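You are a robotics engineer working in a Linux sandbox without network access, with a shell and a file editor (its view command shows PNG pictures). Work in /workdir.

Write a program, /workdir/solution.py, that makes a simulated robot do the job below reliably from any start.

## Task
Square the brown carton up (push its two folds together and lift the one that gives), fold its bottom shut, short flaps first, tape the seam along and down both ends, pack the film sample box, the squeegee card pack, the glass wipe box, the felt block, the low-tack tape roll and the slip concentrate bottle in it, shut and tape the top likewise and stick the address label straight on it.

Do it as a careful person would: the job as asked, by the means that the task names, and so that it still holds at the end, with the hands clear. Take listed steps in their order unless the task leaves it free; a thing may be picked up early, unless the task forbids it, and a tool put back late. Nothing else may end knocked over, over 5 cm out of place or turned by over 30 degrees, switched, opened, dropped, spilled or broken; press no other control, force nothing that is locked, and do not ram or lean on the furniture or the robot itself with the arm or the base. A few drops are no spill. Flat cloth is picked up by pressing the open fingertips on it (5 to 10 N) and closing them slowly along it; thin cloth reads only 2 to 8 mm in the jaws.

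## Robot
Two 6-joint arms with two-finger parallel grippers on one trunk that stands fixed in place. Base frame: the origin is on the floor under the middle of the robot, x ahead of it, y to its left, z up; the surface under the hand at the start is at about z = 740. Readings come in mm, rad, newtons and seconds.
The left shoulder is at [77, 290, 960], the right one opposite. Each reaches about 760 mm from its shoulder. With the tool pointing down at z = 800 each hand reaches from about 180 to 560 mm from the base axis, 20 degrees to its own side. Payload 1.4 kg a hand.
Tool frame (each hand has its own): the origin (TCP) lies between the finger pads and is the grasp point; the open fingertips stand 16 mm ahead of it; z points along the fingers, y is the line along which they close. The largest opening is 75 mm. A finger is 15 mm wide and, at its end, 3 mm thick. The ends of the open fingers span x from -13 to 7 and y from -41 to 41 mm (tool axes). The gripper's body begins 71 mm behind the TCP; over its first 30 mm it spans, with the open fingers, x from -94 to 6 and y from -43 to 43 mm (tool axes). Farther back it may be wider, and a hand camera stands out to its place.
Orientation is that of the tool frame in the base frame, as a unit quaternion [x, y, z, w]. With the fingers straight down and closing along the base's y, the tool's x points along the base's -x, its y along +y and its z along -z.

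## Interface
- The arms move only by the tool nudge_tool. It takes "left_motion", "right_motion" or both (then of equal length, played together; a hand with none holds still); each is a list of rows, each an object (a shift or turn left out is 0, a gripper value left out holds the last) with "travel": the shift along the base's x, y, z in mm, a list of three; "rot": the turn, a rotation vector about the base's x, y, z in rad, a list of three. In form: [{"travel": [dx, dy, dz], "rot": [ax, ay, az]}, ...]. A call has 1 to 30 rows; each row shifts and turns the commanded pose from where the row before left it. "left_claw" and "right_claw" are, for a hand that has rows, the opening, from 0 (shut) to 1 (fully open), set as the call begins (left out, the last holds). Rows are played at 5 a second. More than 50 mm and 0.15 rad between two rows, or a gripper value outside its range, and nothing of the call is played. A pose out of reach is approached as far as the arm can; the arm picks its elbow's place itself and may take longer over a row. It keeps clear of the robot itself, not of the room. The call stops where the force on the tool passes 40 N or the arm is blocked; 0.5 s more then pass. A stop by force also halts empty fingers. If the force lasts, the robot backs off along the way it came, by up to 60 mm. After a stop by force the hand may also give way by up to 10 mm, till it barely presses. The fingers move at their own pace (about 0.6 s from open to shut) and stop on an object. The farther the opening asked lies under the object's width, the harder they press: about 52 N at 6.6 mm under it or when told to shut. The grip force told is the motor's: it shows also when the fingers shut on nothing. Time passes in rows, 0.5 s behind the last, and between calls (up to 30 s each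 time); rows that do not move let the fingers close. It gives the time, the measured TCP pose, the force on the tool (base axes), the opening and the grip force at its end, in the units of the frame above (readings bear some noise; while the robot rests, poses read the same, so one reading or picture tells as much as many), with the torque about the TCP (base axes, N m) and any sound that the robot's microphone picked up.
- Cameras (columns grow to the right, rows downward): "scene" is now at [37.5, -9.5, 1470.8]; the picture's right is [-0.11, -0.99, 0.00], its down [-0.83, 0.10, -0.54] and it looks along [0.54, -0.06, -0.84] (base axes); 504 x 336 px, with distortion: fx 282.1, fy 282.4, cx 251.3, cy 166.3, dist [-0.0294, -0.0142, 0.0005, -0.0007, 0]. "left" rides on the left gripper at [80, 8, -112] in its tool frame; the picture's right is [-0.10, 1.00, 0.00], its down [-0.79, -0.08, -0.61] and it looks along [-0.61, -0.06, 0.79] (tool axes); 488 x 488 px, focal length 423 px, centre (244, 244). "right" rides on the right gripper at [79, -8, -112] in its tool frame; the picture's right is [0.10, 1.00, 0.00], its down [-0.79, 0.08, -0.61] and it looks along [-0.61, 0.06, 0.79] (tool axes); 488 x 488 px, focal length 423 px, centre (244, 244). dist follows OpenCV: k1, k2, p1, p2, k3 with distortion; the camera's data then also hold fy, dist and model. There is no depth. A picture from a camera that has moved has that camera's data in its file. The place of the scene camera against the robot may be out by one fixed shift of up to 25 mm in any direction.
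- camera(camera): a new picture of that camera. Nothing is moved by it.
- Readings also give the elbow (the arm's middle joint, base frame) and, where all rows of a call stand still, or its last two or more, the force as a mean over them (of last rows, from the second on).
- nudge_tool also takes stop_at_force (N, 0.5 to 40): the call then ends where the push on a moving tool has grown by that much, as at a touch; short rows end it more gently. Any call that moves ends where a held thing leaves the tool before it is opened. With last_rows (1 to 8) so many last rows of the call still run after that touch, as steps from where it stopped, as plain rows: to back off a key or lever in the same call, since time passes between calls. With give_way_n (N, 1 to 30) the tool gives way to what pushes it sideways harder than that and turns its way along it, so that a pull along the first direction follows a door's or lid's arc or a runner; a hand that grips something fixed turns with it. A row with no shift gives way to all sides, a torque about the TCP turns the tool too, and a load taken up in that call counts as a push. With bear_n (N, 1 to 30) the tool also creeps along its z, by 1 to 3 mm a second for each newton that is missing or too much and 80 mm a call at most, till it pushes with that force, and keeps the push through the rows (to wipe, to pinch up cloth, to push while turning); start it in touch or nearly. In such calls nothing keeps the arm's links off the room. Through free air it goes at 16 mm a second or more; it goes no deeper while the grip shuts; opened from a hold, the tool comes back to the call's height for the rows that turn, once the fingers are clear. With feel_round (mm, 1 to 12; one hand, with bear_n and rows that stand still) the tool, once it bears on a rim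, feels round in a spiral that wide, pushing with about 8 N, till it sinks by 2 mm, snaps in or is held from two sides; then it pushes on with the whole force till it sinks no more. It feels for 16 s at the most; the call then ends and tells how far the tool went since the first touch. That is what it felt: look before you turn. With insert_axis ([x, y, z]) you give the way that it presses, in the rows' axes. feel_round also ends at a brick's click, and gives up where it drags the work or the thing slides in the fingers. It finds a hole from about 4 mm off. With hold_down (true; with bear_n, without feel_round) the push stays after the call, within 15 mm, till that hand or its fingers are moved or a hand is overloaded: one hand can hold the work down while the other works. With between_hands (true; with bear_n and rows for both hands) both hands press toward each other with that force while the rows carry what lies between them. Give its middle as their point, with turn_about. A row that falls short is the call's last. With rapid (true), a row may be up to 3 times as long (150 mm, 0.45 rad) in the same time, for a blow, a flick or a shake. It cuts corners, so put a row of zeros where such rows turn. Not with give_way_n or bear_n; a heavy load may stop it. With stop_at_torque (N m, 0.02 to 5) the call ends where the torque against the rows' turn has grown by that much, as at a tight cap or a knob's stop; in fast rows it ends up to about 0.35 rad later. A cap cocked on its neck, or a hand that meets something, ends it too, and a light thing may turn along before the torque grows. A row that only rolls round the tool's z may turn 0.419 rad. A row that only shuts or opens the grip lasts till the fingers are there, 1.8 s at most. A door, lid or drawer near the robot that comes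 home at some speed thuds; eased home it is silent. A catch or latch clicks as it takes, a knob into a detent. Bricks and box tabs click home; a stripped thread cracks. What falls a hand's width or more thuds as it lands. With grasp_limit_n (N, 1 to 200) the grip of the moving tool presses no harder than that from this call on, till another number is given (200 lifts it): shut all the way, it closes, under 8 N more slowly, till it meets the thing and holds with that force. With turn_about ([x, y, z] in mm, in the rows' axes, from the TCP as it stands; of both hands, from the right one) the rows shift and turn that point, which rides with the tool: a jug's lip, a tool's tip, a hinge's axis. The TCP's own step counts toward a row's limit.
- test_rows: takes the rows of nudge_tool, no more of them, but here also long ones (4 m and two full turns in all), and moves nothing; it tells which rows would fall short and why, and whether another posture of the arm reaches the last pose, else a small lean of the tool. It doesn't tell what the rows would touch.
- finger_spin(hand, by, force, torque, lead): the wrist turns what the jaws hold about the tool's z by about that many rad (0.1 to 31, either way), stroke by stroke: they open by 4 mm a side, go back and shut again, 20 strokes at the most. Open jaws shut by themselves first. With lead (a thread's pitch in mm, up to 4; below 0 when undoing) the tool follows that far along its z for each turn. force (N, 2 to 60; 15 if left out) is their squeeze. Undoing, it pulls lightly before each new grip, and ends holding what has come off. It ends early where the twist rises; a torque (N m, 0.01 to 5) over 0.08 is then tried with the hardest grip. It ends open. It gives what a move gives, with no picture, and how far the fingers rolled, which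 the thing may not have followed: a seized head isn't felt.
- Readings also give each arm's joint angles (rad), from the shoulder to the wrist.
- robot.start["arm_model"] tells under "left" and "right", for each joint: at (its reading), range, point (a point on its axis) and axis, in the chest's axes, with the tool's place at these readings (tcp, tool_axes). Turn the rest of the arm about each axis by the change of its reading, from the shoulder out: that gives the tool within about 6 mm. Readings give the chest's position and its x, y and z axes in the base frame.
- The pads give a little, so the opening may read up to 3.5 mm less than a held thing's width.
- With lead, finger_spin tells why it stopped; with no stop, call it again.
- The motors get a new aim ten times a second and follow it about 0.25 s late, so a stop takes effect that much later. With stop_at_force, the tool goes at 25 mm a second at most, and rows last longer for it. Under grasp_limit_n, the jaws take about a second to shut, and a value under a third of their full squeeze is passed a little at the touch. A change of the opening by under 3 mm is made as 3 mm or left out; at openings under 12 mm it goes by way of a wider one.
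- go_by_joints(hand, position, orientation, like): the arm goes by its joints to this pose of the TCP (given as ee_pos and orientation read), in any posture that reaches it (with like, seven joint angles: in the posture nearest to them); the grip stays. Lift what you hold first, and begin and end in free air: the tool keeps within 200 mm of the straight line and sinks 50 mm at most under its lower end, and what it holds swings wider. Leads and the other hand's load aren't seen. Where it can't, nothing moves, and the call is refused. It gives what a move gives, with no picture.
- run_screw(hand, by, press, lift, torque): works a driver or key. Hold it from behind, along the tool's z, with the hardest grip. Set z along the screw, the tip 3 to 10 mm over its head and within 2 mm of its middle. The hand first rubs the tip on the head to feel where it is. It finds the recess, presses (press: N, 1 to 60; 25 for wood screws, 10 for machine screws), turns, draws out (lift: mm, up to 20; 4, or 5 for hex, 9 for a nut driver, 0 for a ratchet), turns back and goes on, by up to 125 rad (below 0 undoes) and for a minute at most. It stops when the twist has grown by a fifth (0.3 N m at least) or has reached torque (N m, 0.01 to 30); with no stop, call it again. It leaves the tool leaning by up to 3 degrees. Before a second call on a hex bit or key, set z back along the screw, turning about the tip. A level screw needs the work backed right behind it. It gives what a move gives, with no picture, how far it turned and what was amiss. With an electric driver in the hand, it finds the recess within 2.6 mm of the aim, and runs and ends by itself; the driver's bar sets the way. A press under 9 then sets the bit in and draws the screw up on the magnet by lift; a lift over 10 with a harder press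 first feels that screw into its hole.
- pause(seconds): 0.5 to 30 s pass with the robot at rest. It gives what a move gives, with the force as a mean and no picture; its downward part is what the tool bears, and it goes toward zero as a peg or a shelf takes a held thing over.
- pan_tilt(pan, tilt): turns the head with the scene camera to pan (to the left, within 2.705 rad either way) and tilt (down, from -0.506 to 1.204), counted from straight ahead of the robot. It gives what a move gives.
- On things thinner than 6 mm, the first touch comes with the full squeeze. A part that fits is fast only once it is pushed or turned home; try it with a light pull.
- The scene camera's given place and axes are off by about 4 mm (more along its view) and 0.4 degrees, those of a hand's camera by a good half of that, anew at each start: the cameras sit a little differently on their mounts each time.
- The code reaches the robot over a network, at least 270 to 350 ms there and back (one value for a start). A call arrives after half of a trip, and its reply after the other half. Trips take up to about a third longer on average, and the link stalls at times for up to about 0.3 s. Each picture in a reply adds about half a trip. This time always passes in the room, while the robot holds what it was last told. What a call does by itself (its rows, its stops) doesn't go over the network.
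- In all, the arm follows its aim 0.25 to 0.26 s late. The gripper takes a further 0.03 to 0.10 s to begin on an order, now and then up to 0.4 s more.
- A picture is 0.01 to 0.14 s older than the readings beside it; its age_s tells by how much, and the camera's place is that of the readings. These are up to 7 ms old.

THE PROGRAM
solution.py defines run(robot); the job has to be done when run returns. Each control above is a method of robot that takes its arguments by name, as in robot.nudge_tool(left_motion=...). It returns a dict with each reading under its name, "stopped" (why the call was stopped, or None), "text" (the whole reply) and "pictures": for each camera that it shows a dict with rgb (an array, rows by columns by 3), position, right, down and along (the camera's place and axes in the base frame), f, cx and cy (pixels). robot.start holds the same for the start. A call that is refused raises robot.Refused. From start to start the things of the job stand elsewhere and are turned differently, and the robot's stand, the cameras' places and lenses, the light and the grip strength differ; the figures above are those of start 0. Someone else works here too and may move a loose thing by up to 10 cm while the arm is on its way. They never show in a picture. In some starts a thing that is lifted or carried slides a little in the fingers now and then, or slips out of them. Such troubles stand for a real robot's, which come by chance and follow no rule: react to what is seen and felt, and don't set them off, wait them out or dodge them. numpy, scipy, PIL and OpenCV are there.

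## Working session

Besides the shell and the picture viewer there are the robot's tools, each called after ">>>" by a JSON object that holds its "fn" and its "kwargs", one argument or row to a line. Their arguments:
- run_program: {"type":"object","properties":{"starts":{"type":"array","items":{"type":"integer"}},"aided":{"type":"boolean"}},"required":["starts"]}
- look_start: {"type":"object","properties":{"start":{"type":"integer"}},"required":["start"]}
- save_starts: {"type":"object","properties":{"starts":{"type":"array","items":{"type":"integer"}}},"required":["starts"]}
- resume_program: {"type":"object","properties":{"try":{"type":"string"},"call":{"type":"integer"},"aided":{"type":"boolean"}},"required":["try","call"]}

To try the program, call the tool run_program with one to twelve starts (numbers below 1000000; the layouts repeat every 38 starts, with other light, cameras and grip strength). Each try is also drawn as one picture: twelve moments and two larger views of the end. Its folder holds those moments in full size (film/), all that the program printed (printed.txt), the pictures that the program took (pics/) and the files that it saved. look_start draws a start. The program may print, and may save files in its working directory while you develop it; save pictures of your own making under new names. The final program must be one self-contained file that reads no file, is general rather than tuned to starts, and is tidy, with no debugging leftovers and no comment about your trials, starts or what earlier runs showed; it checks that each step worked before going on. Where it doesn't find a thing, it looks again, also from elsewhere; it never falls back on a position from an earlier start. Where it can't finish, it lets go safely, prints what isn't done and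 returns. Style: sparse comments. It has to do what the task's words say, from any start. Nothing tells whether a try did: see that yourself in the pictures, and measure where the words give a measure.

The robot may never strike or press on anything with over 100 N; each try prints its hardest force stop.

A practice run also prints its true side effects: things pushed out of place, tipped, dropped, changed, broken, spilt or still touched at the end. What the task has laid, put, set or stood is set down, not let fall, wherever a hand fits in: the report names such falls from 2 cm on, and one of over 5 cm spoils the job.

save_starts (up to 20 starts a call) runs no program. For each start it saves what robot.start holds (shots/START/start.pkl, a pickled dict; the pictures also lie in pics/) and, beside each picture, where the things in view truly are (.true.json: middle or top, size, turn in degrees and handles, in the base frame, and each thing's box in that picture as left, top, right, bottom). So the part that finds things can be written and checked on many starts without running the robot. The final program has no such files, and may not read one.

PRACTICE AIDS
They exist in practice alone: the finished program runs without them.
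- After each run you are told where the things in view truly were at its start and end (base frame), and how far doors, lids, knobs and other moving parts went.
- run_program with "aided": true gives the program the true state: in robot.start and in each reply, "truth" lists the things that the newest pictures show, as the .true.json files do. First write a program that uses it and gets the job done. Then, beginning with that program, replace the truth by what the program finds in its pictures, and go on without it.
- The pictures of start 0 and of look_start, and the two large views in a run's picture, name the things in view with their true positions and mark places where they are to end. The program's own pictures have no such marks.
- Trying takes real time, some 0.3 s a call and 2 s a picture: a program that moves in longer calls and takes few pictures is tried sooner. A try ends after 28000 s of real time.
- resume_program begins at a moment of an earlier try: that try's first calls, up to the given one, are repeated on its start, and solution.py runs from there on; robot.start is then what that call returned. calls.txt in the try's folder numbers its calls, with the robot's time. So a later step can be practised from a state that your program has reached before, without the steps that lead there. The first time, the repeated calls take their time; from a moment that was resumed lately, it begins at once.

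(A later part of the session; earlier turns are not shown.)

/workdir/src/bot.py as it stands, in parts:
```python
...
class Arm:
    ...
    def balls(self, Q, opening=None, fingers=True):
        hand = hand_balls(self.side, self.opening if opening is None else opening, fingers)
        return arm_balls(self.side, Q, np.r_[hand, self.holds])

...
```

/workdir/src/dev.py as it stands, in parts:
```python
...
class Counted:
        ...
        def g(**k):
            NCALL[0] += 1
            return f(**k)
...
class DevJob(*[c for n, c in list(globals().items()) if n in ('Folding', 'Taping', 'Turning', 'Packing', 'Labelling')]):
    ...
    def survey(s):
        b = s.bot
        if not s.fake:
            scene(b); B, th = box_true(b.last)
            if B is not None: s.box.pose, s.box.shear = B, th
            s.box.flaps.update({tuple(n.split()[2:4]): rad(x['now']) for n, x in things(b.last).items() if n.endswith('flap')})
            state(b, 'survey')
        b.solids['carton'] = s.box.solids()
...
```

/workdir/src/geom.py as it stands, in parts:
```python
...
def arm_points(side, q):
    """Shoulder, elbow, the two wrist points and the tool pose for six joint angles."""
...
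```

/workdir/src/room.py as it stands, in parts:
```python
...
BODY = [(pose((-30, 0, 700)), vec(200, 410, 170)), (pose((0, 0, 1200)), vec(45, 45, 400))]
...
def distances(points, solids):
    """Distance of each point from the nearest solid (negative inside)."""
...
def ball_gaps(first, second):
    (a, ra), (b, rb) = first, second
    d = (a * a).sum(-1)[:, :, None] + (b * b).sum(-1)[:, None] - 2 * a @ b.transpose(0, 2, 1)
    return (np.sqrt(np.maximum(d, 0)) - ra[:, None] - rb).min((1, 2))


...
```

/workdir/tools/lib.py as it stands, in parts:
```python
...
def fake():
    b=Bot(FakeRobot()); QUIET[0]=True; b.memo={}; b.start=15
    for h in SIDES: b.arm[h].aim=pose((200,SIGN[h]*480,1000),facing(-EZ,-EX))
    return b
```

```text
truly, at the start (base frame, mm): brown carton middle [328.0, -28.0, 742.0], turned -77.0 degrees; film sample box middle [384.0, 212.0, 758.0], turned 1.0 degrees; brown carton inside top [285.0, -37.0, 818.0], turned -77.0 degrees; squeegee card pack middle [412.0, 319.0, 749.0], turned -133.0 degrees; glass wipe box middle [565.0, 246.0, 754.0], turned -33.0 degrees; felt block middle [503.0, 91.0, 752.0], turned 63.0 degrees; low-tack tape roll middle [306.0, 337.0, 749.0], turned 20.0 degrees; slip concentrate bottle middle [415.0, 436.0, 775.0], turned -40.0 degrees; brown carton left bottom flap middle [238.0, -12.0, 748.0], turned to 0.0 degrees (shut 90.0, open 0.0); brown carton front bottom flap middle [242.0, -47.0, 742.0], turned to 0.0 degrees (shut 90.0, open 0.0); brown carton left wall middle [320.0, 7.0, 748.0], turned to 2.0 degrees (shut 90.0, open 0.0); brown carton left top flap middle [403.0, 25.0, 748.0], turned to 0.0 degrees (shut 90.0, open 0.0); brown carton back bottom flap middle [275.0, -193.0, 751.0],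 turned to 0.0 degrees (shut 90.0, open 0.0); brown carton front top flap middle [415.0, -8.0, 742.0], turned to 0.0 degrees (shut 90.0, open 0.0); brown carton back wall middle [361.0, -174.0, 751.0], turned to 178.0 degrees (shut 90.0, open 0.0); brown carton back top flap middle [448.0, -154.0, 751.0], turned to 0.0 degrees (shut 90.0, open 0.0)
truly, at the end (base frame, mm): film sample box middle [384.0, 212.0, 758.0], turned 1.0 degrees; brown carton inside top [285.0, -37.0, 818.0], turned -77.0 degrees; squeegee card pack middle [412.0, 319.0, 749.0], turned -133.0 degrees; glass wipe box middle [565.0, 246.0, 754.0], turned -33.0 degrees; felt block middle [503.0, 91.0, 752.0], turned 63.0 degrees; low-tack tape roll middle [306.0, 337.0, 749.0], turned 20.0 degrees; slip concentrate bottle middle [415.0, 436.0, 775.0], turned -40.0 degrees; address label middle [565.0, -320.0, 815.0], turned -88.0 degrees; red tape gun middle [427.0, -489.0, 769.0], turned -3.0 degrees; brown carton right bottom flap middle [286.0, -227.0, 744.0], turned to -0.0 degrees (shut 90.0, open 0.0); brown carton back bottom flap middle [275.0, -193.0, 751.0], turned to 0.0 degrees (shut 90.0, open 0.0); brown carton right wall middle [369.0, -208.0, 744.0], turned to 2.0 degrees (shut 90.0, open 0.0); brown carton back wall middle [361.0, -174.0, 751.0], turned to 178.0 degrees (shut 90.0, open 0.0)
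truly, parts that move: brown carton left bottom flap turns from 90 (shut) to 0 (open) degrees: 0 at the start, 0 to 0 on the way, 0 at the end; brown carton front bottom flap turns from 90 (shut) to 0 (open) degrees: 0 at the start, 0 to 0 on the way, 0 at the end; brown carton left wall turns from 90 (shut) to 0 (open) degrees: 2 at the start, 2 to 2 on the way, 2 at the end; brown carton left top flap turns from 90 (shut) to 0 (open) degrees: 0 at the start, 0 to 0 on the way, 0 at the end; brown carton back bottom flap turns from 90 (shut) to 0 (open) degrees: 0 at the start, 0 to 0 on the way, 0 at the end; brown carton front top flap turns from 90 (shut) to 0 (open) degrees: 0 at the start, 0 to 0 on the way, 0 at the end; brown carton back wall turns from 90 (shut) to 0 (open) degrees: 178 at the start, 178 to 178 on the way, 178 at the end; brown carton back top flap turns from 90 (shut) to 0 (open) degrees: 0 at the start, 0 to 0 on the way, 0 at the end
left 12    >> [91.3] right hand out of reach, approached as far as the arm can: row 10 (row 10: the arm would meet the robot's body; short by 3.0 mm and 0.087 rad)
right out of reach ["right hand out of reach, approached as far as the arm can: row 10 (row 10: the arm would meet the robot's body; short by 3.0 mm and 0.087 rad)"]
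right 12
```

```bash
cd /workdir
python3 - <<'E'
exec(open('/workdir/tools/lib.py').read())
import glob
b=fake()
for f in sorted(glob.glob('runs/055*/survey.pkl')):
    for d in pickle.load(open(f,'rb')):
        if d['cam']!='scene' and 'out of reach' in d['last']['text'] and 'row 1 ' not in d['last']['text']:
            h=d['cam']; q=np.array(d['last'][h+'_joint angles']); c,r=b.arm[h].balls(q,75); 
            P=arm_points(h,q)
            print(f[9:16],h,np.round(q,2).tolist(),'elbow',P[1].round(),'tcp',P[4][:3,3].round(),'body',(distances(c[:,2:],BODY)-r[2:]).min().round(),'own',ball_gaps((c[:,:2],r[:2]),(c[:,9:],r[9:])).round(),'cam-fore',ball_gaps((c[:,2:8],r[2:8]),(c[:,13:],r[13:])).round())
print(d['last']['text'])
E
```

```text
start11 right [0.97, -0.64, 0.0, 2.55, 0.69, 2.06, -0.11] elbow [ -18. -413. 1172.] tcp [-170. -364. 1303.] body 228.0 own [117.] cam-fore [-4.]
start12 right [0.82, -0.6, 0.0, 2.43, 1.02, 1.8, -0.25] elbow [ -28. -394. 1178.] tcp [-117. -308. 1306.] body 233.0 own [88.] cam-fore [6.]
start4/ right [0.49, -0.7, 0.0, 2.62, 0.55, 1.7, 0.36] elbow [ -72. -371. 1163.] tcp [-225. -266. 1275.] body 212.0 own [119.] cam-fore [-9.]
start5/ right [1.03, -0.72, 0.0, 2.53, 0.92, 1.97, -0.22] elbow [ -19. -432. 1159.] tcp [-147. -386. 1277.] body 214.0 own [95.] cam-fore [-3.]
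start7/ right [0.91, -0.64, 0.0, 2.43, 1.04, 1.93, 0.54] elbow [ -25. -408. 1172.] tcp [-117. -333. 1305.] body 227.0 own [90.] cam-fore [6.]
start8/ right [-0.18, -0.4, 0.0, 2.55, 0.8, 1.1, 0.31] elbow [ -22. -285. 1203.] tcp [ -18. -139. 1297.] body 72.0 own [86.] cam-fore [-4.]
time_s: 98.8
left_ee_pos: [209.1, 470.7, 1011.1]
left_orientation: [0.0, 0.992, 0.004, 0.127]
left_contact_force: [0.7, 1.3, 1.0]
left_ft_torque: [0.01, 0.03, 0.0]
left_width: 74.9
left_grasp_force: 0.0
left_joint angles: [-0.846, -0.215, 0.0, 1.876, 1.304, 1.386, -0.831]
left_elbow: [36.1, 273.0, 1218.1]
right_ee_pos: [227.7, -52.6, 909.2]
right_orientation: [-0.245, 0.941, -0.113, 0.202]
right_contact_force: [0.3, -1.1, -2.2]
right_ft_torque: [0.04, 0.13, -0.04]
right_width: 74.9
right_grasp_force: 0.0
right_joint angles: [1.147, 0.188, 0.0, 1.92, 0.949, 2.032, 0.618]
right_elbow: [87.9, -236.9, 1218.9]
right joints allow a turn about the tool's z of: [1.396, -2.793]
chest position: [0.1, -0.0, 960.0]
chest axes: [[1.0, 0.0, 0.0], [0.0, 1.0, 0.0], [0.0, 0.0, 1.0]]
head pan, tilt: [-0.002, 1.0]
```

```bash
cd /workdir; python3 - <<'E'
exec(open('/workdir/tools/lib.py').read())
import glob
b=fake()
for f in sorted(glob.glob('runs/055*/survey.pkl')):
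    for d in pickle.load(open(f,'rb')):
        if d['cam']!='scene':
            h=d['cam']; q=np.delete(d['last'][h+'_joint angles'],2); c,r=b.arm[h].balls(q,75); 
            P=arm_points(h,q); bad='out of reach' in d['last']['text']; g=(distances(c[:,2:],BODY)-r[2:]).min()
            if (bad and 'row 1 ' not in d['last']['text']) or (g<45 and not bad):
              print(f[9:16],bad,h,np.round(q,2).tolist(),'wrist',P[2].round(),'palm',P[3].round(),'tcp',P[4][:3,3].round(),'cam',c[0,18].round(),'body',g.round(),'own',ball_gaps((c[:,:2],r[:2]),(c[:,9:],r[9:])).round())
E
```

```text
start11 False left [1.33, 0.22, 1.96, 0.52, 2.33, -1.5] wrist [ 136.   -3. 1129.] palm [ 144.  -34. 1062.] tcp [294. -34. 979.] cam [ 262.   21. 1111.] body 44.0 own [197.]
start11 False left [1.34, 0.55, 1.39, 0.96, 2.35, -1.67] wrist [ 152.  -98. 1152.] palm [ 156. -116. 1080.] tcp [ 306. -107.  997.] cam [ 279.  -94. 1140.] body 41.0 own [219.]
start11 True right [0.97, -0.64, 2.55, 0.69, 2.06, -0.11] wrist [ 125. -206. 1146.] palm [ 146. -175. 1083.] tcp [ 235. -192.  936.] cam [ 128. -276.  989.] body 57.0 own [85.]
start12 False left [1.34, -0.31, 2.39, 0.53, 2.12, -0.74] wrist [ 102.  123. 1144.] palm [ 110.   87. 1080.] tcp [227.  78. 955.] cam [ 193.  191. 1041.] body 42.0 own [133.]
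start12 False right [1.37, -0.58, 2.59, 0.9, 2.29, -0.65] wrist [  84. -180. 1132.] palm [  88. -163. 1060.] tcp [ 214. -197.  948.] cam [ 162. -280. 1056.] body 42.0 own [73.]
start12 True right [0.82, -0.6, 2.43, 1.02, 1.8, -0.25] wrist [ 144. -210. 1173.] palm [ 158. -195. 1102.] tcp [ 197. -225.  937.] cam [ 121. -308. 1030.] body 41.0 own [49.]
start4/ False left [1.29, 0.83, 0.92, 1.09, 2.34, -1.74] wrist [ 191. -148. 1152.] palm [ 197. -169. 1081.] tcp [ 347. -160.  998.] cam [ 321. -146. 1141.] body 42.0 own [237.]
start4/ False left [1.29, 0.69, 1.52, 0.47, 2.39, -1.73] wrist [ 176. -104. 1066.] palm [ 186. -135. 1000.] tcp [ 343. -134.  930.] cam [ 302. -100. 1066.] body 45.0 own [227.]
start4/ True right [0.49, -0.7, 2.62, 0.55, 1.7, 0.36] wrist [ 149. -252. 1134.] palm [ 190. -231. 1076.] tcp [ 255. -202.  919.] cam [ 118. -234.  957.] body 68.0 own [119.]
start5/ False left [1.33, 0.42, 1.41, 1.18, 1.99, 0.08] wrist [ 152.  -67. 1199.] palm [ 154.  -78. 1126.] tcp [212. -41. 968.] cam [ 142.   45. 1062.] body 44.0 own [125.]
start5/ True right [1.03, -0.72, 2.53, 0.92, 1.97, -0.22] wrist [ 111. -216. 1158.] palm [ 126. -190. 1091.] tcp [ 199. -210.  936.] cam [ 118. -305. 1013.] body 36.0 own [55.]
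start6/ False left [1.35, 0.34, 1.72, 0.81, 2.22, -1.63] wrist [ 136.  -43. 1148.] palm [ 140.  -63. 1077.] tcp [279. -64. 976.] cam [ 270.  -38. 1119.] body 39.0 own [204.]
start6/ False left [0.66, -0.11, 2.6, -0.08, 1.13, 1.53] wrist [ 208.  186. 1065.] palm [ 248.  156. 1010.] tcp [248.  15. 911.] cam [ 149.   58. 1009.] body 44.0 own [139.]
start6/ False right [1.09, -0.03, 2.08, 1.01, 1.96, 0.88] wrist [ 179.  -73. 1164.] palm [ 182.  -67. 1090.] tcp [204. -94. 922.] cam [  82. -107. 1002.] body 42.0 own [140.]
start7/ True right [0.91, -0.64, 2.43, 1.04, 1.93, 0.54] wrist [ 131. -209. 1177.] palm [ 145. -192. 1107.] tcp [ 182. -204.  939.] cam [  58. -239. 1009.] body 50.0 own [65.]
start8/ False left [1.32, 0.71, 1.16, 0.97, 2.21, -1.68] wrist [ 172. -130. 1145.] palm [ 178. -151. 1075.] tcp [ 317. -153.  974.] cam [ 307. -127. 1118.] body 43.0 own [231.]
start8/ False right [1.28, 0.09, 2.15, 1.21, 2.35, 0.05] wrist [ 137.  -37. 1117.] palm [ 131.  -59. 1047.] tcp [ 220. -167.  947.] cam [ 127. -198. 1055.] body 41.0 own [37.]
start8/ False right [-0.72, 0.16, 2.5, 0.69, 0.52, 1.49] wrist [ 231. -451. 1031.] palm [ 219. -441.  959.] tcp [ 320. -308.  916.] cam [ 290. -362. 1049.] body 43.0 own [128.]
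start8/ True right [-0.18, -0.4, 2.55, 0.8, 1.1, 0.31] wrist [ 212. -328. 1119.] palm [ 226. -331. 1046.] tcp [ 228. -241.  899.] cam [ 118. -260.  995.] body 38.0 own [68.]
start9/ False right [0.18, -0.64, 2.82, 0.29, 0.92, 1.68] wrist [ 157. -283. 1082.] palm [ 202. -274. 1024.] tcp [ 246. -128.  944.] cam [ 158. -148. 1060.] body 44.0 own [105.]
start9/ False right [1.15, 0.19, 1.92, 0.95, 2.03, 0.62] wrist [ 188.  -17. 1146.] palm [ 190.  -11. 1072.] tcp [228. -53. 909.] cam [111. -90. 989.] body 44.0 own [139.]
```

```bash
cd /workdir && ls && cat src/ORDER && wc -l src/*.py
```

```text
__pycache__
ck
exp
pics
runs
shots
solution.py
src
start0
tools
v
src/geom.py src/cam.py src/room.py src/bot.py src/shapes.py src/fold.py src/tape.py src/turn.py src/pack.py
 src/label.py
 src/sight.py
   29 src/base0.py
  294 src/bot.py
   47 src/cam.py
  200 src/dev.py
  191 src/fold.py
  127 src/geom.py
   74 src/label.py
  227 src/pack.py
  129 src/room.py
   43 src/shapes.py
   34 src/sight.py
  154 src/tape.py
   69 src/turn.py
 1618 total
```

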